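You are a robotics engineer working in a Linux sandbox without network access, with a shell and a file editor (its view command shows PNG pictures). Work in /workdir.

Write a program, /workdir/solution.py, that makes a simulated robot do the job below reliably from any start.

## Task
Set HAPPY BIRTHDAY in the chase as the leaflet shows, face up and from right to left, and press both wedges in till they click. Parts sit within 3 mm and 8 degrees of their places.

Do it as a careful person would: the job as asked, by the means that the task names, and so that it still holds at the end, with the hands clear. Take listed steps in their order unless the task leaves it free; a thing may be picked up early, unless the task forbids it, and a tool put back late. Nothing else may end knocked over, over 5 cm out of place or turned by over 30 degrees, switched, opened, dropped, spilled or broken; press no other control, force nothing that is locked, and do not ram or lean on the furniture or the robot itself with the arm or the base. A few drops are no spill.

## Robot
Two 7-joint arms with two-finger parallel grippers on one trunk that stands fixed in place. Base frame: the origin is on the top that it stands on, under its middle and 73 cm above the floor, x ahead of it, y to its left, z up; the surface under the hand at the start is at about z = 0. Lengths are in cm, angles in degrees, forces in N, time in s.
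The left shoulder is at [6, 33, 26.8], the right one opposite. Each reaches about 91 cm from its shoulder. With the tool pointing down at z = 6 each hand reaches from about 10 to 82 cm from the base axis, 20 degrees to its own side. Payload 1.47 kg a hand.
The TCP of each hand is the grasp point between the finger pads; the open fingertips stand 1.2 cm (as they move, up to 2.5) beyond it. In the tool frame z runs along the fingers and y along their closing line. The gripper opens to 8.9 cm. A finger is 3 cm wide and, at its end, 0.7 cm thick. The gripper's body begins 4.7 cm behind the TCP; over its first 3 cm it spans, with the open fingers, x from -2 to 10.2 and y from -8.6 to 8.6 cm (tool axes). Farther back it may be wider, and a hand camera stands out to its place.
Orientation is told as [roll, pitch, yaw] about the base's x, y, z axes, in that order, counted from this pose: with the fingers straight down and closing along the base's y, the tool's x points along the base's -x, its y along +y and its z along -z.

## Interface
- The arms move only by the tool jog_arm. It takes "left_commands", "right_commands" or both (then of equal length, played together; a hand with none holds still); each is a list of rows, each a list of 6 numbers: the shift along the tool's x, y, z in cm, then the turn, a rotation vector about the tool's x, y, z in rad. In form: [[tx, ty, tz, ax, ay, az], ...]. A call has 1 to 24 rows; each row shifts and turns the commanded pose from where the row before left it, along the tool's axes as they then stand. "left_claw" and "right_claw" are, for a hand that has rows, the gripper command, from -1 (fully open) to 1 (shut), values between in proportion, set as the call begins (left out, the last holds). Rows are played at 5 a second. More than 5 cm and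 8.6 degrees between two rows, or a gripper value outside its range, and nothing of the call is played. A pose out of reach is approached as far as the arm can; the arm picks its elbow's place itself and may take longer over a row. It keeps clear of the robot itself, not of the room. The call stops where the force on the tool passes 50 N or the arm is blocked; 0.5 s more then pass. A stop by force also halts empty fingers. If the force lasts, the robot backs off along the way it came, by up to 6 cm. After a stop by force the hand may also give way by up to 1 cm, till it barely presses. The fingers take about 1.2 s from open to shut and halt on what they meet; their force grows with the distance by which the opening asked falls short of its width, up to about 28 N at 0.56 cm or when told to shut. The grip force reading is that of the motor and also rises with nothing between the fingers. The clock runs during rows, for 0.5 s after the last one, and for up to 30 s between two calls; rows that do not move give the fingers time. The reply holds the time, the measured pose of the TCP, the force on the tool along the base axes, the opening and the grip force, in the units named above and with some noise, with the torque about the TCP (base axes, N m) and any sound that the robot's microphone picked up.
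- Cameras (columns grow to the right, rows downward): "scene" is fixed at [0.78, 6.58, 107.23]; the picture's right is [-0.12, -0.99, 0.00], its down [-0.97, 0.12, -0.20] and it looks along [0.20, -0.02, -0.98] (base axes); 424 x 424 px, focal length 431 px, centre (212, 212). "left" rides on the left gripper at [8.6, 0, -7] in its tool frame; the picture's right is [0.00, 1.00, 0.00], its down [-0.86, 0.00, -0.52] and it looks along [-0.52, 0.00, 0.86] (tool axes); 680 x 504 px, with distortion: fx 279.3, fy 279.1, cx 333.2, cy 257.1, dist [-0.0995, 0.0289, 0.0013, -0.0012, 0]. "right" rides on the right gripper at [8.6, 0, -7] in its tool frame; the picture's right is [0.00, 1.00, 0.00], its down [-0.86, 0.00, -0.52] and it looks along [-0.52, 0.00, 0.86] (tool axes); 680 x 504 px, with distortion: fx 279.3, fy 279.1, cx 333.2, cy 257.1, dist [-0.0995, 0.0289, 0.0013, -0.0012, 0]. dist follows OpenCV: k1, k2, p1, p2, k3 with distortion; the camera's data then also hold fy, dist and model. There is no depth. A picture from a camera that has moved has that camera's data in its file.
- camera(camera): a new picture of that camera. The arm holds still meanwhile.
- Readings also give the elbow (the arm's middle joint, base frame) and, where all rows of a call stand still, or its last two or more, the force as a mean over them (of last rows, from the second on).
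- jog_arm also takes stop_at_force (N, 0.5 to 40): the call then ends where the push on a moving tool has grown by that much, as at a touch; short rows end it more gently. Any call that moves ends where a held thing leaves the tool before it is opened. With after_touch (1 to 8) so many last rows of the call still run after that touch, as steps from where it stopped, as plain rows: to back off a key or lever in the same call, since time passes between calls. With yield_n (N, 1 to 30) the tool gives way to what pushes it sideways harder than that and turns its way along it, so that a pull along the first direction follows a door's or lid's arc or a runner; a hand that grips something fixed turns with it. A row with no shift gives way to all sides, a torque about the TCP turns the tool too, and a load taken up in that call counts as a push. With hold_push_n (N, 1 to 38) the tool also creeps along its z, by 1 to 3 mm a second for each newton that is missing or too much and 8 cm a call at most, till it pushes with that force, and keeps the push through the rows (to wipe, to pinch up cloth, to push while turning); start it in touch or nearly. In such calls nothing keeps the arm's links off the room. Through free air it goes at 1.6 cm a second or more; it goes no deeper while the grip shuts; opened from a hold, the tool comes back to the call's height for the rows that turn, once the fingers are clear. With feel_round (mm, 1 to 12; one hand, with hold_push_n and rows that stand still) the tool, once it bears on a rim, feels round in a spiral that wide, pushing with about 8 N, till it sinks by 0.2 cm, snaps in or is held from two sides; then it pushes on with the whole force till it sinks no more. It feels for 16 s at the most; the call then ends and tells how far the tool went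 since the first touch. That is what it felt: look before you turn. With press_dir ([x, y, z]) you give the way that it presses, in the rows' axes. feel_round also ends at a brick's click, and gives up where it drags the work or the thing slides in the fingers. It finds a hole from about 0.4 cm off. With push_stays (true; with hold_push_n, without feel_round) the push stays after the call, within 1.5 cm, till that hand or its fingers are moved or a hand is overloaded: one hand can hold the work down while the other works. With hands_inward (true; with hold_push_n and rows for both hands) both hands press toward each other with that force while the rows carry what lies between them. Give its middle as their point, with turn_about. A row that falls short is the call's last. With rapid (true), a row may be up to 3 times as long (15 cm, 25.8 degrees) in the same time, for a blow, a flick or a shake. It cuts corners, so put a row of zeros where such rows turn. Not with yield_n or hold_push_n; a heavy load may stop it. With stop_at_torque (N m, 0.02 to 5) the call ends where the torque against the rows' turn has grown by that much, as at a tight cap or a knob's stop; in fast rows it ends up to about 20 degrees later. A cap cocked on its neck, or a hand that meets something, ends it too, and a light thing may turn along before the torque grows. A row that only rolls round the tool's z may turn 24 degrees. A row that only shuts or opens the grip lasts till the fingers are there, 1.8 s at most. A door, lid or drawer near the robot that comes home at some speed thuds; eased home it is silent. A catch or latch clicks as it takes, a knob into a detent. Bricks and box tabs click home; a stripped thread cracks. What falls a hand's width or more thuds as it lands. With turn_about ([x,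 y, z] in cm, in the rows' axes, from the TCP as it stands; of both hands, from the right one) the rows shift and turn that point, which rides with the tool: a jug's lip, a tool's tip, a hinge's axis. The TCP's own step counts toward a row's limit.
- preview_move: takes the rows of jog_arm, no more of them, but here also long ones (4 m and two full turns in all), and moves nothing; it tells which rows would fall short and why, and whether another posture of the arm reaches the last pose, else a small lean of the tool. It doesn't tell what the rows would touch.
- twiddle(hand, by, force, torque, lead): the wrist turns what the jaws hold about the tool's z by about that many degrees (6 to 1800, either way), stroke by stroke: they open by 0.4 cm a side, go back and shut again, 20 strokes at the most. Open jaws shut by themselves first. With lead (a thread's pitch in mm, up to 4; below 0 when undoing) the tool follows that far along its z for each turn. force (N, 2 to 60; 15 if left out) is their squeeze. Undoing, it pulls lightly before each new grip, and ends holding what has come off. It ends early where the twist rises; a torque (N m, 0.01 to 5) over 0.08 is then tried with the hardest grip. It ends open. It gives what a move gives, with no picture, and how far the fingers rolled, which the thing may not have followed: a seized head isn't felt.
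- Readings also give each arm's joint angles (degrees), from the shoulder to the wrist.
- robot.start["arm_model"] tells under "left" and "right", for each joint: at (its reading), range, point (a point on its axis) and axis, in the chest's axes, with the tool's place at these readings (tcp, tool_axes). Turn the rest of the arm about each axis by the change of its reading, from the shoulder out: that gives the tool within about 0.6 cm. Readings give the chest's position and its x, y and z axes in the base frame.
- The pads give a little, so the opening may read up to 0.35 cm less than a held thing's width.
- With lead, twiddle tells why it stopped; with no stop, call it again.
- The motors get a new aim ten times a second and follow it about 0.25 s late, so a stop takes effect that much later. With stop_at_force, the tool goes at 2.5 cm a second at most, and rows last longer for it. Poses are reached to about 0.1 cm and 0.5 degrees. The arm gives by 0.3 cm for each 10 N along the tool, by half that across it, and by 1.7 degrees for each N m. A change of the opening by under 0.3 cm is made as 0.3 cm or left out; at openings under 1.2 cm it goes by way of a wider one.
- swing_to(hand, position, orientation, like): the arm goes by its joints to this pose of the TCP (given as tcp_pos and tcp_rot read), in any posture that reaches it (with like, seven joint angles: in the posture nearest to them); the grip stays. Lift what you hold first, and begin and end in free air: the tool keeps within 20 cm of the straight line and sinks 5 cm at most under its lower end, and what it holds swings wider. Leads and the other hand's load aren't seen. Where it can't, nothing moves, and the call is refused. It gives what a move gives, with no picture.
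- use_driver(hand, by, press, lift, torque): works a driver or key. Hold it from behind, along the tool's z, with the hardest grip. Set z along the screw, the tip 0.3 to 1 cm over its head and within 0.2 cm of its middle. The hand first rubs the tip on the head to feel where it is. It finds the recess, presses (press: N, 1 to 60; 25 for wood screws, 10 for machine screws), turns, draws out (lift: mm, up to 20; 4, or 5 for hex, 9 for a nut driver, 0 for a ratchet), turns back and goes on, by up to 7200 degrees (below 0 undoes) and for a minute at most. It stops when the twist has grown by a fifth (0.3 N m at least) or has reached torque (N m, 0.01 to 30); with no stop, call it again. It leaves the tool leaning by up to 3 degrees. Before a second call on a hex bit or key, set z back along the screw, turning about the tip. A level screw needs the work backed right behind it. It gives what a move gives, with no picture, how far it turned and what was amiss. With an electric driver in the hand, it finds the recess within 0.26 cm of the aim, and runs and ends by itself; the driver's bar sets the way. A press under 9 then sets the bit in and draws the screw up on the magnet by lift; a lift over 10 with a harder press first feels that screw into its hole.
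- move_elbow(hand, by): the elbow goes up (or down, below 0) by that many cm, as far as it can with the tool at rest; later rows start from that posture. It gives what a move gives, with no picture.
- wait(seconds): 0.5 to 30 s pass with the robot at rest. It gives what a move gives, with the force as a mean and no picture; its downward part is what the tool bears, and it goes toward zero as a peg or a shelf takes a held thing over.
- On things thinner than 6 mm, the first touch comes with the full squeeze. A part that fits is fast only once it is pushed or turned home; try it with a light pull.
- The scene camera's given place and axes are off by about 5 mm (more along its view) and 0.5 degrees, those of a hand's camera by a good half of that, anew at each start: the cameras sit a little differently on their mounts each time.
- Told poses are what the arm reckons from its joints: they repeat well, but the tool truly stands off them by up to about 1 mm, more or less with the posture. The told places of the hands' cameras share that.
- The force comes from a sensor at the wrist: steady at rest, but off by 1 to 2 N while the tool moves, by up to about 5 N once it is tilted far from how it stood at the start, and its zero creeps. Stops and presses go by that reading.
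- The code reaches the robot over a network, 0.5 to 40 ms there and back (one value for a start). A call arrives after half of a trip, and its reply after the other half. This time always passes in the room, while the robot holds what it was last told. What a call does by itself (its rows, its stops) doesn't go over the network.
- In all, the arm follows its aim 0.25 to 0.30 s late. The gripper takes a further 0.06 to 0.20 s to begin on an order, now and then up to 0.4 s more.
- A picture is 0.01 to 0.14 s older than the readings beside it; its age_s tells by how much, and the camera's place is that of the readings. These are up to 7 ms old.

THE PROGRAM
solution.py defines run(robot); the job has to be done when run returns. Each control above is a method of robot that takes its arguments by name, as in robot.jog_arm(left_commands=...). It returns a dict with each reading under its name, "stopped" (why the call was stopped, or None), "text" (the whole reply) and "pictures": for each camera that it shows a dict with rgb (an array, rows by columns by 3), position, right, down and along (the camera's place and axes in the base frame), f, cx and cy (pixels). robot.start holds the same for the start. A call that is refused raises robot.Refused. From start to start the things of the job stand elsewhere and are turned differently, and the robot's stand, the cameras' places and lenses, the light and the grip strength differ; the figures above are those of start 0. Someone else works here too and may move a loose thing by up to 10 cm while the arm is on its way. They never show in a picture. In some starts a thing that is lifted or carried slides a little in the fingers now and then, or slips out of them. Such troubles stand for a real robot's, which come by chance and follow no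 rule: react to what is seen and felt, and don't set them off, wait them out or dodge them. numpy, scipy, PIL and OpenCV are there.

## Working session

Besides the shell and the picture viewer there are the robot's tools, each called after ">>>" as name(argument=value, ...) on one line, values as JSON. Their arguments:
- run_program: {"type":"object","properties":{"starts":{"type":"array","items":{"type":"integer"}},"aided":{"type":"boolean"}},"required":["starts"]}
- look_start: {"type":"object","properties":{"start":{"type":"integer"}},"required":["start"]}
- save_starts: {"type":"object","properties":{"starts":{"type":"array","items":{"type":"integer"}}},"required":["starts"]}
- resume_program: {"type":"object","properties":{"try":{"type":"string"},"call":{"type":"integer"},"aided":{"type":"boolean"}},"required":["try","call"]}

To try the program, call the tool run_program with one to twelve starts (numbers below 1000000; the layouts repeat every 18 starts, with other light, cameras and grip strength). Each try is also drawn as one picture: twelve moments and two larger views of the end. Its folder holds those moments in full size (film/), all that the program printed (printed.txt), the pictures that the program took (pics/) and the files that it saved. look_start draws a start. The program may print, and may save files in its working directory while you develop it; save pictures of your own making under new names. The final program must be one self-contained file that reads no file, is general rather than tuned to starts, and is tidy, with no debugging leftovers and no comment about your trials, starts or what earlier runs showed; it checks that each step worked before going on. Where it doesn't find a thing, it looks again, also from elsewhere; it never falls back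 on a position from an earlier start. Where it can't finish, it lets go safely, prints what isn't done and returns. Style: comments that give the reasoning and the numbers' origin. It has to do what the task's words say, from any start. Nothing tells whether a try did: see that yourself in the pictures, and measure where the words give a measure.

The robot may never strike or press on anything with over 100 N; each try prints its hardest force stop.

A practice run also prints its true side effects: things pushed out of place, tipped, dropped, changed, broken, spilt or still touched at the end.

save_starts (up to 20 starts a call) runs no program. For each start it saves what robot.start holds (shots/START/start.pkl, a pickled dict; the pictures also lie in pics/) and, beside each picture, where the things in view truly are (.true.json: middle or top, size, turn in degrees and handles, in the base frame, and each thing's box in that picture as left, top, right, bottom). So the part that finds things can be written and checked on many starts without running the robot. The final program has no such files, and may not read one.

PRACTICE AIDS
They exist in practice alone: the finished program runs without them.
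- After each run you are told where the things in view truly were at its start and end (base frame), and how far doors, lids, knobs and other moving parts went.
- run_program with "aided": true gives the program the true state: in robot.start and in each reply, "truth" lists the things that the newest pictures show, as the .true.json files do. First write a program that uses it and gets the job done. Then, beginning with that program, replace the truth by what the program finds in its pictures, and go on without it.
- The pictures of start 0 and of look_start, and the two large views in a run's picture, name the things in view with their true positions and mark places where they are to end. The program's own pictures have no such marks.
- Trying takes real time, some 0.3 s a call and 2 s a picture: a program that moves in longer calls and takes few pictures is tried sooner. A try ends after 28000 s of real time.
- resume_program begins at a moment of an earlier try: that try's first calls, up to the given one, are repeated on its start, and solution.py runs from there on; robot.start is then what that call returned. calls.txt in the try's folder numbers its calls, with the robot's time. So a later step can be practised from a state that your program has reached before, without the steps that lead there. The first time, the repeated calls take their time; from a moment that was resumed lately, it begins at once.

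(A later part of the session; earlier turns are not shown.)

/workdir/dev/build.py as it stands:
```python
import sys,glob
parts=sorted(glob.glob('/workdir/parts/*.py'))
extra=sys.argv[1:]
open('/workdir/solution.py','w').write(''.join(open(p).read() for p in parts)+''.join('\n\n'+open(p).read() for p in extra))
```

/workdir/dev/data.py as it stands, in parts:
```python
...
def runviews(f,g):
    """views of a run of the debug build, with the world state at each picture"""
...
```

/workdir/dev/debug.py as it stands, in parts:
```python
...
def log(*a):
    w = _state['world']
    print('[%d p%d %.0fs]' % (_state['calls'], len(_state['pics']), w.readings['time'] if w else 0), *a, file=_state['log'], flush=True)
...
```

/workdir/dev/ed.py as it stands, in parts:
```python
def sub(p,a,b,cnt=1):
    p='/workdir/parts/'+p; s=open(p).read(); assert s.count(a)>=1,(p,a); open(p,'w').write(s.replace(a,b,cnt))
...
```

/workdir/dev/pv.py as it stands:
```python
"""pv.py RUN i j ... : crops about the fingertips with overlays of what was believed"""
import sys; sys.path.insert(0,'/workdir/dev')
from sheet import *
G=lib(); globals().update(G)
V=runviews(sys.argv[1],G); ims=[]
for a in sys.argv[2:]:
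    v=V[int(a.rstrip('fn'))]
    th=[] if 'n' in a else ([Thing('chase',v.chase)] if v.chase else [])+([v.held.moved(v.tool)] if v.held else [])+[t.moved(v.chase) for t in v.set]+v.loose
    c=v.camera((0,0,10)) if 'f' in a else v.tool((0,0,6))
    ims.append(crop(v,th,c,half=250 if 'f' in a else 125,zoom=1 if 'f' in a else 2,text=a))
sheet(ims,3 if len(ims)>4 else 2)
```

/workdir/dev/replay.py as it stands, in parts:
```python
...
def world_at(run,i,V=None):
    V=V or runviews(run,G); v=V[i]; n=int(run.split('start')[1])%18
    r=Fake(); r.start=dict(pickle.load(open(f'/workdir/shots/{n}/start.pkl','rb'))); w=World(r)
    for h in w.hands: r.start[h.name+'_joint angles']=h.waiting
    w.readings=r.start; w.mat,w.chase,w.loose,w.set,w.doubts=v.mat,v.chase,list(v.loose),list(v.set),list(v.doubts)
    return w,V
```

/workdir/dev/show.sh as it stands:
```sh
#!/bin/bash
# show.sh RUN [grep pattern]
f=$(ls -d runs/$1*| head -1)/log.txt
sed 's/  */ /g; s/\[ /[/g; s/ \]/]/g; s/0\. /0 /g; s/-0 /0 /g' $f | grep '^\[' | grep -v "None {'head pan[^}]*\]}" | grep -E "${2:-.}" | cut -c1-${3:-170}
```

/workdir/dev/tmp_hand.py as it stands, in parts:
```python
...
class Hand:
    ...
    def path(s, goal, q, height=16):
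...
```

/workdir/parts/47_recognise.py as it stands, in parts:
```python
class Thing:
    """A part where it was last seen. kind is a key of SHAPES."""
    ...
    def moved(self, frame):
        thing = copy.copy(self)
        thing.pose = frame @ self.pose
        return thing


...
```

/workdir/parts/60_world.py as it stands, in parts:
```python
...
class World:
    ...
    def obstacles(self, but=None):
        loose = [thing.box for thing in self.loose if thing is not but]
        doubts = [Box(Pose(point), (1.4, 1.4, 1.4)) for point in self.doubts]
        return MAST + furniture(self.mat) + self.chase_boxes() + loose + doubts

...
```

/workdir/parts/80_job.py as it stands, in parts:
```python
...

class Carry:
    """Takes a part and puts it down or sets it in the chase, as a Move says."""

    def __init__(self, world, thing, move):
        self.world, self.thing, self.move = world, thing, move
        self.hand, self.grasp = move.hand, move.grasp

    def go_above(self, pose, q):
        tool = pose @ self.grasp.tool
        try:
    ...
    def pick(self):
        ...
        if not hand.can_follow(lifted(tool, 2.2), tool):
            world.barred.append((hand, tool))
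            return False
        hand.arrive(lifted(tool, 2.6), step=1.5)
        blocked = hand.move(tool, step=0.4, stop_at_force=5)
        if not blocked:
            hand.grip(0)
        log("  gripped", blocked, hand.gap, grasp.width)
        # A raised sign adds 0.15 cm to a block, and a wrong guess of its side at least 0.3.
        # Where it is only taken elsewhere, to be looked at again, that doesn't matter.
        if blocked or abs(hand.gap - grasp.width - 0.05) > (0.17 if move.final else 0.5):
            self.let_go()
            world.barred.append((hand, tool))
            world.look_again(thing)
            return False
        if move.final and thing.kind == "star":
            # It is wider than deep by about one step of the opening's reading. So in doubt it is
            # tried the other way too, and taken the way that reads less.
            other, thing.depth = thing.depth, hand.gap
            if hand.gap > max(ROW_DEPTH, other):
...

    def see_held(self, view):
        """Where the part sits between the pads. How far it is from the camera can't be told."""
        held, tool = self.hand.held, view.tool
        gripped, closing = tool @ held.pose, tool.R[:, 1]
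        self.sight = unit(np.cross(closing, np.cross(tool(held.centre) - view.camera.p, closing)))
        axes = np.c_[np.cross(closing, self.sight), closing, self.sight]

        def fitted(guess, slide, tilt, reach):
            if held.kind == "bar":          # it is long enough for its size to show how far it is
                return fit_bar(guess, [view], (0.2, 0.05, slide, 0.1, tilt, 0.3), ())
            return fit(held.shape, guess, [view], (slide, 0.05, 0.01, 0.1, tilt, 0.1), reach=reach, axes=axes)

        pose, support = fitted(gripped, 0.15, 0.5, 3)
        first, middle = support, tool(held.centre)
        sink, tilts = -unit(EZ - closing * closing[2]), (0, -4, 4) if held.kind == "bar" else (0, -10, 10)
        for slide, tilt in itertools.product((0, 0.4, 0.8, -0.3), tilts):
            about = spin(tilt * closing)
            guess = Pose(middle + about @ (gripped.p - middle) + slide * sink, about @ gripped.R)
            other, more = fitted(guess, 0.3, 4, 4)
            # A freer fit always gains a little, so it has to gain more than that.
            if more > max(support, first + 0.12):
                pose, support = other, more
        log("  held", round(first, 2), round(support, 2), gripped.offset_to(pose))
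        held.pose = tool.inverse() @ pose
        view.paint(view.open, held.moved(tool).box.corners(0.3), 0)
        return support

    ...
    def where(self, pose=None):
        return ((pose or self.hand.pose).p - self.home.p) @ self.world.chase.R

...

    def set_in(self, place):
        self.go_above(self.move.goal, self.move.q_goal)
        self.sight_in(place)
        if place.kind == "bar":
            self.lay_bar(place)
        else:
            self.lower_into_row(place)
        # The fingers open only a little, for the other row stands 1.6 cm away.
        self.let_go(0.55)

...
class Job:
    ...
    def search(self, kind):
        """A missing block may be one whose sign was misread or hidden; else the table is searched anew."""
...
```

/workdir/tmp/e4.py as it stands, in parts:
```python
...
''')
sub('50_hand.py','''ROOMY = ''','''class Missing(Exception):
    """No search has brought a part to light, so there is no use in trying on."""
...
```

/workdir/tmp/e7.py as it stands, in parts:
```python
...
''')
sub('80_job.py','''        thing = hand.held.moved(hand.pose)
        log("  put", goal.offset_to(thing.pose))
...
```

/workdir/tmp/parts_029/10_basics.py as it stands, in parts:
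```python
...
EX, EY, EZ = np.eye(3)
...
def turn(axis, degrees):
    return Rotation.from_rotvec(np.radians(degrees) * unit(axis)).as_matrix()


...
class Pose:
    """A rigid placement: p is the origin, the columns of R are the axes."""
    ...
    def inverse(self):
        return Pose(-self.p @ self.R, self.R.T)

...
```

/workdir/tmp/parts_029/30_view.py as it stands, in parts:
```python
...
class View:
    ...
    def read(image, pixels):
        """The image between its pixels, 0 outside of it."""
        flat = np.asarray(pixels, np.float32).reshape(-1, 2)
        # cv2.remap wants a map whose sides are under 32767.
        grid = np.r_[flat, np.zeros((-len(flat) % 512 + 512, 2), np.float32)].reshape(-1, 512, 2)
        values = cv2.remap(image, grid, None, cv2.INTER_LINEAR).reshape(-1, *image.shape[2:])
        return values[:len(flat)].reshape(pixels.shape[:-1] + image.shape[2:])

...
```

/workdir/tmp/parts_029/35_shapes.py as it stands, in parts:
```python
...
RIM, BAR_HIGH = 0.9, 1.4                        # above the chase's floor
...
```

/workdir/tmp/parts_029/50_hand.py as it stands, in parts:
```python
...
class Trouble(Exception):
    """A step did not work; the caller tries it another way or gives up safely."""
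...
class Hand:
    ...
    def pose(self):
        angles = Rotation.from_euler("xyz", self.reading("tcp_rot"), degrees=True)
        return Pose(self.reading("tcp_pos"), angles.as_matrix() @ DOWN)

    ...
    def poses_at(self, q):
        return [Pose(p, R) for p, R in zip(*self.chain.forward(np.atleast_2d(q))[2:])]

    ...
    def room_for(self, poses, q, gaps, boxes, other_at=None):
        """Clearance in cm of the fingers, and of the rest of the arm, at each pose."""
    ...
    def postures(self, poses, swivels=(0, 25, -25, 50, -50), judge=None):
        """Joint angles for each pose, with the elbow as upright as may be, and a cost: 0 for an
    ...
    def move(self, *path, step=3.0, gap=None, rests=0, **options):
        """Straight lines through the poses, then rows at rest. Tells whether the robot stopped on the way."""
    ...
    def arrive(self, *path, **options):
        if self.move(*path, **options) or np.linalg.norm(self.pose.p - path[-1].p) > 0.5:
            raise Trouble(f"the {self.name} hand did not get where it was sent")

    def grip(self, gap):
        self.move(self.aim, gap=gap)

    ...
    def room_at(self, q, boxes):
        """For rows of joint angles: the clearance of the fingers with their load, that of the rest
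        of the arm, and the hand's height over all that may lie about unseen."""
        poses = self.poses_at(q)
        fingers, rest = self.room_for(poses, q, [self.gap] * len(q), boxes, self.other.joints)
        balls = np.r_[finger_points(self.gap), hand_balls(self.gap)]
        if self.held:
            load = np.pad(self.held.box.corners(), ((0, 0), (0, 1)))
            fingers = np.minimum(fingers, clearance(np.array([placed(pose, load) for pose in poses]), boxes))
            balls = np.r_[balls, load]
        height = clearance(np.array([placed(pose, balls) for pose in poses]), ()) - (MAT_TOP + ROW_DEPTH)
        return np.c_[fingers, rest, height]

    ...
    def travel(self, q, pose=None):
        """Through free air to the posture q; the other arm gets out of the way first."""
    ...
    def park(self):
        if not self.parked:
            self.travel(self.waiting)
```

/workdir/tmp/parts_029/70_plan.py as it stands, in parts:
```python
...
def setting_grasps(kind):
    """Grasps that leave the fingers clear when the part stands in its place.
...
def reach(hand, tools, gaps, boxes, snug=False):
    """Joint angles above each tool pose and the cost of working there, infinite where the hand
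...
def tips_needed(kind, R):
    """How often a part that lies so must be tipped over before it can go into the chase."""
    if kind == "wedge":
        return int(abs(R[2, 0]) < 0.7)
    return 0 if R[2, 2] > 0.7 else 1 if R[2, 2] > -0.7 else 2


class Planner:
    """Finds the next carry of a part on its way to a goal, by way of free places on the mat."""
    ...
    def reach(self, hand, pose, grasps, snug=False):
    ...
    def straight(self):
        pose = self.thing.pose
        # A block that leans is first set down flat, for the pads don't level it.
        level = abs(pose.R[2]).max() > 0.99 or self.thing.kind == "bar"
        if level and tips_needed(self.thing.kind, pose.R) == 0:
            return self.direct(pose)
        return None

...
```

```bash
cd /workdir && python3 - <<'E'
import sys; sys.path.insert(0,'dev')
from ed import *
sub('80_job.py','''        # A raised sign adds 0.15 cm to a block, and a wrong guess of its side at least 0.3.
        # Where it is only taken elsewhere, to be looked at again, that doesn't matter.
        if blocked or abs(hand.gap - grasp.width - 0.05) > (0.17 if move.final else 0.5):
''','''        if thing.kind == "bar" and move.final and abs(hand.gap - BAR_HIGH) < 0.08:
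            thing.pose = move.start = thing.pose @ ON_ITS_SIDE
        # A raised sign adds 0.15 cm to a block, and a wrong guess of its side at least 0.3.
        # Where it is only taken elsewhere, to be looked at again, that doesn't matter.
        elif blocked or abs(hand.gap - grasp.width - 0.05) > (0.17 if move.final else 0.5):
''')
sub('80_job.py','''    def see_held(self, view):''','''    def hand_over(self):
        """No hand can roll the bar over on the mat, so the other takes it in the air by its other faces."""
        world, giver, taker = self.world, self.hand, self.hand.other
        boxes, mine = world.obstacles(), giver.held.pose.inverse()
        grasps = [grasp for grasp in setting_grasps("bar") if abs(grasp.tool.p[0] - mine.p[0]) > 4.5]
        q_goal, costs = reach(taker, [self.move.goal @ grasp.tool for grasp in grasps], [2.9] * len(grasps), boxes, True)
        choices = []
        for yaw, roll in itertools.product(range(0, 360, 30), (30, 45, 60)):
            bar = Pose(MEETING, turn(EZ, yaw) @ turn(EX, roll))
            (q_giver,), (price,) = giver.postures([bar @ mine])
            tools = [bar @ grasp.tool for grasp in grasps]
            q, cost = taker.postures(tools)
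            room = np.minimum(taker.room_for(tools, q, [2.9] * len(q), boxes, q_giver)[1],
                              giver.room_for([bar @ mine], q_giver[None], [2.9], boxes)[1])
            cost = np.where(room > 1.0, price + cost + costs + [grasp.cost for grasp in grasps] - room / 3, np.inf)
            choices.append((cost.min(), cost.argmin(), q_giver, q[cost.argmin()]))
        cost, i, q_giver, q_taker = min(choices, key=lambda choice: choice[0])
        if not np.isfinite(cost):
            raise Trouble("the hands can't meet to turn the bar")
        taker.park()
        giver.travel(q_giver)
        tool = giver.pose @ giver.held.pose @ grasps[i].tool
        before = tool @ Pose(-7 * EZ)
        taker.travel(taker.chain.inverse([before], seed=[q_taker])[0][0])
        # Wide enough for the 0.3 cm by which the arms' reckonings differ.
        taker.arrive(before, gap=3.5)
        if not taker.move(tool, step=0.5, stop_at_force=5):
            taker.grip(0)
        if abs(taker.gap - 1.5) < 0.2:
            taker.held, giver.held = giver.held.moved(taker.pose.inverse() @ giver.pose), None
            self.hand, self.grasp = taker, grasps[i]
            self.move.start, self.move.q_start, self.move.q_goal = self.move.goal, q_goal[i], q_goal[i]
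        empty = self.hand.other
        empty.grip(3.5)
        empty.arrive(empty.aim @ Pose(-7 * EZ), step=1.5)
        if empty is taker:
            raise Trouble("the other hand has missed the bar")

    def see_held(self, view):''')
sub('80_job.py','''    def set_in(self, place):
''','''    def set_in(self, place):
        if tips_needed(place.kind, self.move.start.R):
            self.hand_over()
''')
sub('80_job.py','''class Carry:
''','''ON_ITS_SIDE = Pose((0, BAR_HIGH / 2, 0.8), turn(EX, 90))     # the bar, rolled over where it lay
MEETING = (40, 0, 14)       # between the arms, and high enough for both to lean by 60 degrees


class Carry:
''')
sub('50_hand.py','''        poses = self.poses_at(q)
        fingers, rest = self.room_for(poses, q, [self.gap] * len(q), boxes, self.other.joints)
''','''        poses = self.poses_at(q)
        if self.other.held:
            boxes = [*boxes, self.other.held.moved(self.other.pose).box]
        fingers, rest = self.room_for(poses, q, [self.gap] * len(q), boxes, self.other.joints)
''')
E
cat > dev/roll.py <<'E'
_set_in = Carry.set_in
def _rolled_set_in(self, place):
    w = self.world
    if place.kind == 'bar' and not hasattr(w, 'rolled'):
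        w.rolled = True
        h = self.hand
        h.held.pose = h.held.pose @ ON_ITS_SIDE
        self.hand_over()
        raise Trouble('test: bar goes down on its side')
    _set_in(self, place)
Carry.set_in = _rolled_set_in
_work = Job.work
def _short(self):
    self.parts_all = self.parts
    self.listed = lambda: collections.Counter(p.kind for p in self.parts_all)
    self.parts = self.parts[:2]
    _work(self)
Job.work = _short
E
python3 dev/build.py dev/debug.py; cat dev/replay.py; cat > dev/t_ho.py <<'E'
import sys,time; sys.path.insert(0,'/workdir/dev')
from replay import *
class Stop(Exception): pass
for run in sys.argv[1:]:
    V=runviews(run,G); L=open('/workdir/runs/%s/log.txt'%run).read()
    import re; p=int(re.search(r' p(\d+) \d+s\] pick bar',L)[1])
    w,_=world_at(run,p-1,V); bar=[t for t in w.loose if t.kind=='bar'][0]
    m=Planner(w,bar,w.chase).straight(); c=Carry(w,bar,m); w.loose.remove(bar)
    m.hand.held=Thing('bar',m.grasp.tool.inverse()@ON_ITS_SIDE)
    def trav(q,pose=None,h=m.hand):
        fr=sys._getframe(1).f_locals; print(run,h.name,'cost',round(fr['cost'],2),'giver',np.round(q),'taker',np.round(fr['q_taker']),'x',m.grasp.tool.p[0],fr['grasps'][fr['i']].tool.p[0],sum(np.isfinite(c[0]) for c in fr['choices'])); raise Stop
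    m.hand.travel=trav; m.hand.other.park=lambda:None
    t0=time.time()
    try: c.hand_over()
    except Stop: pass
    except Trouble as e: print(run,e)
    print('  ',round(time.time()-t0,1),'s')
E
python3 dev/t_ho.py 029_start36 029_start60 029_start58 027_start35 027_start33 026_start32
```

```text
"""world_at(run, i): a World as it was when picture i was taken (no robot)"""
import sys; sys.path.insert(0,'/workdir/dev')
from sheet import *
G=lib(); globals().update(G); G['log']=print
np.set_printoptions(precision=2,suppress=True,linewidth=200)
class Fake: pass
def world_at(run,i,V=None):
    V=V or runviews(run,G); v=V[i]; n=int(run.split('start')[1])%18
    r=Fake(); r.start=dict(pickle.load(open(f'/workdir/shots/{n}/start.pkl','rb'))); w=World(r)
    for h in w.hands: r.start[h.name+'_joint angles']=h.waiting
    w.readings=r.start; w.mat,w.chase,w.loose,w.set,w.doubts=v.mat,v.chase,list(v.loose),list(v.set),list(v.doubts)
    return w,V
029_start36 left cost 0.85 giver [ 32.  -3.   0. 142.  73.  39. 153.] taker [ 26.   3.   0. 134.  68.  43. 153.] x 0.0 5.0 17
   0.7 s
029_start60 left cost 0.86 giver [ 24.   0.   0. 144.  90.  52. 132.] taker [ 41. -12.   0. 148.  45.  32.   5.] x 0.0 -5.0 11
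   0.8 s
029_start58 left cost 0.85 giver [ 32.   5.   0. 126.  38.  55. 158.] taker [ 31.  -6.   0. 150. 127.  32. 123.] x 0.0 5.0 17
   0.7 s
027_start35 left cost 0.85 giver [ 48.  -6.   0. 145. 110.   9. 152.] taker [ 23.   1.   0. 135.  52.  64. -39.] x 0.0 -5.0 17
   0.7 s
027_start33 left cost 0.85 giver [ 40.  -8.   0. 151. 140.  27. 117.] taker [ 30.  14.   0. 114.  36.  58. 159.] x 0.0 5.0 17
   0.7 s
026_start32 left cost 0.85 giver [ 40.  -8.   0. 151. 140.  27. 117.] taker [ 30.  14.   0. 114.  36.  58. 159.] x 0.0 5.0 17
   0.7 s
```

```bash
cd /workdir && python3 dev/build.py dev/debug.py dev/roll.py
```

```text
(no output)
```

>>> run_program(starts=[4,11], aided=true)

```text
start 4: the program ran to its end; ended at 502 s after 244 calls; force stops 0; side effects: none; picture: runs/030_start4/film.png
truly, at the start (base frame, cm): type chase middle [29.5, -2.0, 1.9], turned -90.0 degrees; spacing bar middle [44.3, -1.3, 1.6], turned 89.0 degrees; star block middle [40.5, -16.4, 2.1], turned 17.0 degrees; letter h block middle [47.2, 34.7, 2.1], turned -177.0 degrees; letter a block middle [18.8, -2.2, 1.6], turned -52.0 degrees; letter p block middle [42.3, 32.4, 2.1], turned -174.0 degrees; letter p block middle [48.3, -32.3, 2.1], turned 80.0 degrees; letter y block middle [10.7, 23.6, 1.2], turned 177.0 degrees; star block middle [25.0, 32.4, 2.1], turned -93.0 degrees; letter b block middle [48.4, 26.0, 2.1], turned 37.0 degrees; letter i block middle [45.5, -24.1, 2.1], turned -54.0 degrees; letter r block middle [15.7, -22.8, 1.2], turned -96.0 degrees; letter t block middle [26.6, -28.1, 2.1], turned 33.0 degrees; letter h block middle [31.4, -35.3, 2.1], turned -101.0 degrees; letter d block middle [43.7, -30.6, 2.1], turned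 128.0 degrees; letter a block middle [33.5, -26.1, 2.1], turned 56.0 degrees
truly, at the end (base frame, cm): type chase middle [29.5, -2.0, 1.9], turned -90.0 degrees; spacing bar middle [23.3, 17.3, 1.7], turned 180.0 degrees; star block middle [40.5, -16.4, 2.1], turned 17.0 degrees; letter h block middle [47.2, 34.7, 2.1], turned -177.0 degrees; letter a block middle [18.8, -2.2, 1.6], turned -52.0 degrees; letter p block middle [42.3, 32.4, 2.1], turned -174.0 degrees; letter p block middle [48.3, -32.3, 2.1], turned 80.0 degrees; letter y block middle [10.7, 23.6, 1.2], turned 177.0 degrees; star block middle [25.0, 32.4, 2.1], turned -93.0 degrees; letter b block middle [48.4, 26.0, 2.1], turned 37.0 degrees; letter i block middle [45.5, -24.1, 2.1], turned -54.0 degrees; letter r block middle [15.7, -22.8, 1.2], turned -96.0 degrees; letter t block middle [26.6, -28.1, 2.1], turned 33.0 degrees; letter h block middle [31.4, -35.3, 2.1], turned -101.0 degrees; letter d block middle [43.7, -30.6, 2.1], turned 128.0 degrees; letter a block middle [33.5, -26.1, 2.1], turned 56.0 degrees
Trying again: test: bar goes down on its side
Trying again: neither hand can take the bar
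Trying again: neither hand can take the bar
Trying again: OpenCV(4.12.0) /io/opencv/modules/imgproc/src/morph.dispatch.cpp:1037: error: (-215:Assertion failed) !src.empty() in function 'dilate'

Trying again: the right arm has no way there
Trying again: the right arm has no way there
Trying again: neither hand can take the bar
Trying again: neither hand can take the bar
Trying again: neither hand can take the bar
Trying again: neither hand can take the bar
Giving up: the bar is nowhere to be found
Not done: bar, star.

start 11: the program ran to its end; ended at 703 s after 329 calls; force stops 0; side effects: none; picture: runs/030_start11/film.png
truly, at the start (base frame, cm): type chase middle [32.0, -0.6, 1.9], turned 84.0 degrees; spacing bar middle [41.0, -2.0, 1.6], turned -90.0 degrees; star block middle [39.8, -14.7, 2.1], turned -140.0 degrees; letter h block middle [38.2, 33.9, 2.1], turned 164.0 degrees; letter a block middle [10.1, 3.1, 1.2], turned -129.0 degrees; letter p block middle [46.0, 22.0, 2.1], turned -13.0 degrees; letter p block middle [46.8, -28.4, 2.1], turned 98.0 degrees; letter y block middle [26.5, 23.7, 2.1], turned 148.0 degrees; star block middle [21.8, 32.7, 2.1], turned 12.0 degrees; letter b block middle [47.2, 26.3, 2.1], turned 176.0 degrees; letter i block middle [47.5, 3.5, 2.1], turned 38.0 degrees; letter r block middle [12.6, -13.3, 1.2], turned -82.0 degrees; letter t block middle [21.6, -27.3, 2.1], turned 65.0 degrees; letter h block middle [32.3, -35.3, 2.1], turned -68.0 degrees; letter d block middle [46.2, -35.7, 2.1], turned 121.0 degrees; letter a block middle [40.1, -31.2, 2.1], turned 10.0 degrees
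truly, at the end (base frame, cm): type chase middle [32.0, -0.6, 1.9], turned 84.0 degrees; spacing bar middle [31.7, 28.1, 1.6], turned -179.0 degrees; star block middle [39.8, -14.7, 2.1], turned -140.0 degrees; letter h block middle [38.2, 33.9, 2.1], turned 164.0 degrees; letter a block middle [10.1, 3.1, 1.2], turned -129.0 degrees; letter p block middle [46.0, 22.0, 2.1], turned -13.0 degrees; letter p block middle [46.8, -28.4, 2.1], turned 98.0 degrees; letter y block middle [44.4, -5.2, 2.1], turned 0.0 degrees; star block middle [21.8, 32.7, 2.1], turned 12.0 degrees; letter b block middle [47.2, 26.3, 2.1], turned 176.0 degrees; letter i block middle [47.5, 3.5, 2.1], turned 38.0 degrees; letter r block middle [12.6, -13.3, 1.2], turned -82.0 degrees; letter t block middle [21.6, -27.3, 2.1], turned 65.0 degrees; letter h block middle [32.3, -35.3, 2.1], turned -68.0 degrees; letter d block middle [46.2, -35.7, 2.1], turned 121.0 degrees; letter a block middle [40.1, -31.2, 2.1], turned 10.0 degrees
Trying again: test: bar goes down on its side
Trying again: the right arm has no way there
Trying again: neither hand can take the bar
Trying again: neither hand can take the bar
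Trying again: OpenCV(4.12.0) /io/opencv/modules/imgproc/src/morph.dispatch.cpp:1037: error: (-215:Assertion failed) !src.empty() in function 'dilate'

Trying again: neither hand can take the bar
Trying again: neither hand can take the bar
Trying again: neither hand can take the bar
Trying again: the bar has turned in the fingers
Not done: bar, star.
```

```bash
cd /workdir && dev/show.sh 030_start4 . 190 | sed -n '3,60p'; grep -A14 Traceback runs/030_start4/log.txt | grep -v "^    \^" | cut -c1-160 | head -20
```

```text
[52 p20 80s] gripped False 1.6 1.6
[61 p20 99s] TROUBLE test: bar goes down on its side
[67 p21 107s] held 0.77 0.77 [-0.09 0.02 0.25 0 0.09 0.3]
[68 p21 111s] put [0.06 0.04 0.33 -0.2 -0.11 0.06]
[73 p22 120s] pick bar right False 0.84 [0 0 0 0 0 0.] [23.31 17.28 1.6] True 0.5
[73 p22 120s] make room bar [23.17 17.33 -0.64] []
[73 p22 120s] TROUBLE neither hand can take the bar
[73 p22 120s] looking for bar ['wedge', 'wedge', 'star', 'star', 'H', 'P', 'B', 'A', 'P', 'D', 'T', 'Y', 'I', 'Y', 'R', 'H', 'A'] []
[104 p35 198s] examined [18.2 -2.7 1.1] 4 [('A', 0.77), ('A', 0.57), ('wedge', 0.0), ('block', 0.56)]
[110 p36 212s] pick bar right False 0.62 [0 0 0 0 0 0.] [23.29 17.21 1.6] True 0.8
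[110 p36 212s] make room bar [23.17 17.34 -0.63] []
[110 p36 212s] TROUBLE neither hand can take the bar
[110 p36 212s] looking for bar ['wedge', 'wedge', 'star', 'star', 'H', 'P', 'B', 'A', 'P', 'D', 'T', 'Y', 'I', 'Y', 'R', 'H', 'A'] []
[121 p41 237s] TROUBLE Traceback (most recent call last):
[124 p42 242s] pick bar right False 0.58 [0 0 0 0 0 0.] [24.39 17.47 1.6] True 0.3
[126 p42 257s] ! refused swing_to [19. 17. 8.] [41. 31. 50 116. -63. 61. -52.]
[128 p42 259s] ! refused swing_to [19. 17. 8.] [41. 31. 50 116. -63. 61. -52.]
[129 p42 259s] TROUBLE the right arm has no way there
[131 p42 266s] ! refused swing_to [19. 17. 8.] [41. 31. 50 116. -63. 61. 128.]
[132 p42 266s] TROUBLE the right arm has no way there
[132 p42 266s] make room bar [20.53 17.28 -0.43] [array([31.19, 17.27, 2.])]
[148 p48 290s] examined [31.59 17.27 2.] 5 [('A', 0.27), ('A', 0.29), ('wedge', 0.0), ('wide block', 0.4)]
[148 p48 290s] make room bar [20.53 17.28 -0.43] []
[148 p48 290s] TROUBLE neither hand can take the bar
[148 p48 290s] looking for bar ['wedge', 'wedge', 'star', 'star', 'H', 'P', 'B', 'A', 'P', 'D', 'T', 'Y', 'I', 'Y', 'R', 'H', 'A'] []
[170 p57 332s] pick bar right True 0.65 [0.21 0.06 0.19 -0.07 12.65 -0.56] [23.09 17.24 1.77] True 0.7
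[173 p58 342s] pick bar right False 0.65 [0 0 0 0 0 0.] [23.09 17.24 1.77] True 1.4
[173 p58 342s] make room bar [22.12 17.39 -0.21] []
[173 p58 342s] TROUBLE neither hand can take the bar
[173 p58 342s] looking for bar ['wedge', 'wedge', 'star', 'star', 'H', 'P', 'B', 'A', 'P', 'D', 'T', 'Y', 'I', 'Y', 'R', 'H', 'A'] []
[196 p67 391s] pick bar right False 0.65 [0 0 0 0 0 0.] [23.31 17.17 1.6] True 0.8
[196 p67 391s] make room bar [23.15 17.34 -0.67] []
[196 p67 391s] TROUBLE neither hand can take the bar
[196 p67 391s] looking for bar ['wedge', 'wedge', 'star', 'star', 'H', 'P', 'B', 'A', 'P', 'D', 'T', 'Y', 'I', 'Y', 'R', 'H', 'A'] []
[230 p79 465s] examined [58. 39.5 1.1] 3 [('A', 0.44), ('star', 0.31), ('wedge', 0.0), ('wide block', 0.51)]
[236 p80 477s] pick bar right False 0.62 [0 0 0 0 0 0.] [23.41 17.2 1.6] True 0.8
[240 p81 488s] pick bar right False 0.58 [0 0 0 0 0 0.] [23.41 17.19 3.22] True 0.2
[240 p81 488s] make room bar [23.19 17.36 -0.87] []
[240 p81 488s] TROUBLE neither hand can take the bar
[240 p81 488s] looking for bar ['wedge', 'wedge', 'star', 'star', 'H', 'P', 'B', 'A', 'P', 'D', 'T', 'Y', 'I', 'Y', 'R', 'H', 'A'] []
[244 p83 502s] end
[121 p41 237s] TROUBLE Traceback (most recent call last):
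  File "solution.py", line 2427, in persist
    action()
    ~~~~~~^^
  File "solution.py", line 2443, in action
    (self.press if place in self.world.set else self.step)(place)
    ~~~~~~~~~~~~~~~~~~~~~~~~~~~~~~~~~~~~~~~~~~~~~~~~~~~~~~^^^^^^^
  File "solution.py", line 2340, in step
    world, chosen = self.world, self.plan(place)
                                ~~~~~~~~~^^^^^^^
  File "solution.py", line 2283, in plan
    return self.search(place.kind)
           ~~~~~~~~~~~^^^^^^^^^^^^
  File "solution.py", line 2335, in search
    return world.search_chase(kind, world.chase.p)
```

```bash
cd /workdir && dev/show.sh 030_start11 . 170 | sed -n '3,200p' | grep -v "feel\| chase \|refused" | head -70; sed -n '/^def match/,/^def find_mat/p' parts/45_find.py; cat parts/46_spots.py
```

```text
[49 p19 88s] gripped False 1.6 1.6
[60 p19 108s] TROUBLE test: bar goes down on its side
[66 p20 117s] held 0.6 0.6 [0.05 0.11 0.05 -0.01 0.25 -0.]
[67 p20 121s] put [-0.1 -0.01 0.22 0.09 0.22 0.02]
[72 p21 126s] pick bar right False 0.86 [0 0 0 0 0 0.] [23.6 15.91 1.6] True 0.3
[75 p22 141s] pick bar right False 0.6 [0 0 0 0 0 0.] [24.14 15.8 2.86] True 0.1
[75 p22 141s] looking for bar ['wedge', 'wedge', 'star', 'D', 'B', 'star', 'P', 'H', 'P', 'A', 'Y', 'I', 'T', 'Y', 'H', 'A', 'R'] [array([26.94, 16. , 2.]), array([27.14,
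[80 p24 158s] make room bar [24.07 16. -0.99] []
[86 p24 170s] TROUBLE the right arm has no way there
[86 p24 170s] make room bar [24.07 16. -0.99] []
[89 p25 184s] pick Y right True 0.85 [0.06 -0.01 0 0 0 -1.17] [26.42 23.71 1.97] False 0.2
[93 p25 189s] gripped False 2.59 2.6
[99 p26 198s] held 0.57 0.57 [0.07 0 0.06 0.01 -0.07 -0.01]
[100 p26 202s] put [0.02 -0.05 0.01 0.11 -0.07 -0.11]
[102 p26 205s] make room bar [24.07 16. -0.99] []
[105 p27 219s] pick wedge right True 0.77 [0 -0.02 0 -0.29 0 0.] [31.33 20.52 1.6] False 0.3
[109 p27 224s] gripped False 3.39 3.4
[113 p28 227s] held 0.53 0.66 [0.07 0.08 0.05 -0.02 0.01 2.11]
[114 p28 231s] put [0.13 -0.03 0.08 -0.01 0.21 0.11]
[116 p28 233s] make room bar [24.07 16. -0.99] []
[116 p28 233s] TROUBLE neither hand can take the bar
[116 p28 233s] looking for bar ['wedge', 'star', 'D', 'B', 'star', 'P', 'H', 'P', 'A', 'I', 'T', 'Y', 'H', 'A', 'R', 'Y', 'wedge'] []
[142 p38 300s] pick bar right False 0.64 [0 0 0 0 0 0.] [23.54 15.9 1.68] True 0.8
[142 p38 300s] looking for bar ['wedge', 'star', 'D', 'B', 'star', 'P', 'H', 'P', 'A', 'I', 'T', 'Y', 'H', 'A', 'R', 'Y', 'wedge'] [array([30.34, 16.1 , 2.]), array([23.3
[152 p42 319s] pick bar right False 0.65 [0 0 0 0 0 0.] [24.26 15.83 1.6] True 0.3
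[152 p42 319s] looking for bar ['wedge', 'star', 'D', 'B', 'star', 'P', 'H', 'P', 'A', 'I', 'T', 'Y', 'H', 'A', 'R', 'Y', 'wedge'] [array([18.26, 17.03, 1.1]), array([18.
[157 p44 328s] pick bar right False 0.57 [0 0 0 0 0 0.] [23.69 15.77 1.6] True 0.3
[157 p44 328s] looking for bar ['wedge', 'star', 'D', 'B', 'star', 'P', 'H', 'P', 'A', 'I', 'T', 'Y', 'H', 'A', 'R', 'Y', 'wedge'] [array([27.29, 15.97, 2.])]
[160 p45 338s] make room bar [23.98 15.95 -0.86] []
[160 p45 338s] TROUBLE neither hand can take the bar
[160 p45 338s] looking for bar ['wedge', 'star', 'D', 'B', 'star', 'P', 'H', 'P', 'A', 'I', 'T', 'Y', 'H', 'A', 'R', 'Y', 'wedge'] []
[170 p50 354s] TROUBLE Traceback (most recent call last):
[173 p51 372s] pick bar right False 0.62 [0 0 0 0 0 0.] [23.54 16.18 1.6] True 0.3
[173 p51 372s] looking for bar ['wedge', 'star', 'D', 'B', 'star', 'P', 'H', 'P', 'A', 'I', 'T', 'Y', 'H', 'A', 'R', 'Y', 'wedge'] [array([28.74, 15.98, 2.])]
[176 p52 379s] make room bar [23.63 15.96 -1.07] []
[176 p52 379s] TROUBLE neither hand can take the bar
[176 p52 379s] looking for bar ['wedge', 'star', 'D', 'B', 'star', 'P', 'H', 'P', 'A', 'I', 'T', 'Y', 'H', 'A', 'R', 'Y', 'wedge'] []
[204 p63 427s] examined [58.8 42.5 1.1] 2 [('A', 0.34), ('Y', 0.46), ('wedge', 0.0), ('narrow block', 0.34)]
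[210 p64 439s] pick bar right False 0.65 [0 0 0 0 0 0.] [23.66 15.89 1.6] True 0.6
[210 p64 439s] make room bar [23.46 16.01 -1.08] []
[210 p64 439s] TROUBLE neither hand can take the bar
[210 p64 439s] looking for bar ['wedge', 'star', 'D', 'B', 'star', 'P', 'H', 'P', 'A', 'I', 'T', 'Y', 'H', 'A', 'R', 'Y', 'wedge'] []
[245 p77 526s] pick bar right False 0.62 [0 0 0 0 0 0.] [23.55 16.15 1.6] True 0.6
[245 p77 526s] looking for bar ['wedge', 'star', 'D', 'B', 'star', 'P', 'H', 'P', 'A', 'I', 'T', 'Y', 'H', 'A', 'R', 'Y', 'wedge'] [array([29.35, 15.95, 2.]), array([25.1
[250 p79 544s] make room bar [22.04 15.98 -0.88] []
[250 p79 544s] TROUBLE neither hand can take the bar
[250 p79 544s] looking for bar ['wedge', 'star', 'D', 'B', 'star', 'P', 'H', 'P', 'A', 'I', 'T', 'Y', 'H', 'A', 'R', 'Y', 'wedge'] []
[293 p95 641s] examined [58.4 40.3 1.1] 3 [('I', 0.0), ('A', 0.31), ('wedge', 0.0), ('wide block', 0.64)]
[299 p96 653s] pick bar right True 0.6 [0.12 0.21 -0.04 -2.77 -0.13 0.46] [23.78 16.16 1.6] True 0.8
[303 p96 664s] gripped False 1.41 1.6
[318 p97 689s] held 0.22 0.22 [-0.03 -0.04 -0.21 0 -1.11 0.12]
[318 p97 689s] TROUBLE the bar has turned in the fingers
[323 p98 695s] held 0.27 0.4 [0.37 -0.2 -1.1 0.01 1.41 -0.49]
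[324 p98 698s] put [-0.03 -0.04 -0.28 0.12 -0.07 -0.17]
[329 p100 703s] end
def match(views, feature, plane, templates, step, slack, yaws):
    """Slides the templates over a plane, up to slack cm from its origin and turned by the yaws.

    Gives (correlation, name, pose) for each template and yaw, the best first.
    """
    size = np.max([template.shape for template in templates.values()], 0) + 2 * round(slack / step)
    n = int(np.hypot(*size) / 2) + 1
    points = plane(plane_grid(*[np.arange(-n, n + 1) * step] * 2))
    samples = [view.sample(points) for view in views]
    count = sum(seen.astype(int) for _, seen in samples)
    if not count.any():
        return []
    values = sum(feature(rgb) * seen for rgb, seen in samples) / np.maximum(count, 1)
    values = np.where(count, values - np.median(values[count > 0]), 0).astype(np.float32)
    # A faint chequer keeps blank stretches from correlating by chance.
    floor = 0.25 * values[count > 0].std() * (np.indices(size).sum(0) % 2).astype(np.float32)
    found = []
    for yaw in yaws:
        R = turn(EZ, yaw)
        to_values = np.c_[R[:2, :2], n - R[:2, :2] @ (size - 1) / 2][::-1][:, [1, 0, 2]]
        patch = floor + cv2.warpAffine(values, to_values, (int(size[1]), int(size[0])),
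                                       flags=cv2.INTER_LINEAR | cv2.WARP_INVERSE_MAP)
        for name, template in templates.items():
            scores = cv2.matchTemplate(patch, template, cv2.TM_CCOEFF_NORMED)
            _, score, _, (j, i) = cv2.minMaxLoc(scores)
            x, y = ((i, j) - (np.array(scores.shape) - 1) / 2) * step
            found.append((score, name, plane @ Pose(R @ (x, y, 0), R)))
    return sorted(found, key=lambda one: -one[0])


def find_mat(views, near, slack, yaws):


def find_spots(views, mat, area, known):
    """Places in the area (x0, x1, y0, y1) where something lies that is none of the known solids.

    On the mat anything that isn't green counts. On the table the blocks have the wood's own
    colour, so there it is sharp edges that count. Gives (strength, point), the clearest first.
    """
    step = 0.2
    xs, ys = np.arange(area[0], area[1], step), np.arange(area[2], area[3], step)
    points = plane_grid(xs, ys, MAT_TOP)
    beyond = (abs(mat.local(points)[..., :2]) - MAT_HALF).max(-1)
    total, count = np.zeros((2, len(xs), len(ys)), np.float32)
    for view in views:
        eye = view.camera.p
        rgb, seen = view.sample(points)
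        hidden = cv2.dilate((~seen).astype(np.uint8), np.ones((5, 5)))
        for corners in known:
            # What a solid hides is the shadow that it would cast from the camera's place.
            rays = np.c_[corners[:, :2], np.minimum(corners[:, 2], 0.85 * eye[2])] - eye
            shadow = eye[:2] + rays[:, :2] * (MAT_TOP - eye[2]) / rays[:, 2:]
            cells = ((shadow - (xs[0], ys[0])) / step)[:, ::-1].astype(np.int32)
            cv2.fillConvexPoly(hidden, cv2.convexHull(cells), 1)
        green, on_mat = greenness(rgb), (beyond < -0.3) & (hidden == 0)
        odd = np.zeros(beyond.shape)
        if on_mat.any():
            odd += on_mat * np.clip((np.percentile(green[on_mat], 60) - green - 0.14) / 0.1, 0, 1)
        light = cv2.GaussianBlur(np.log(rgb.mean(2) + 8), (0, 0), 0.7)
        slope = np.hypot(*np.gradient(light, step))
        odd += (beyond > 1.0) * np.clip((slope - 0.15) / 0.3, 0, 1)
        # Near, steep views tell more than far, slanting ones.
        weight = (hidden == 0) * (eye[2] / ((points - eye) ** 2).sum(2)) ** 2
        total, count = total + weight * odd, count + weight
    odd = ndimage.gaussian_filter(total / np.maximum(count, 1e-9), 0.8 / step)
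    peaks = np.argwhere((odd == ndimage.maximum_filter(odd, round(2.2 / step))) & (odd > 0.1))
    return sorted(((odd[i, j], points[i, j]) for i, j in peaks), key=lambda spot: -spot[0])
```

```bash
cd /workdir && python3 dev/pv.py 030_start11 19 20f 95f 96 97 96n 2>&1 | tail -2
```

```text
(no output)
```

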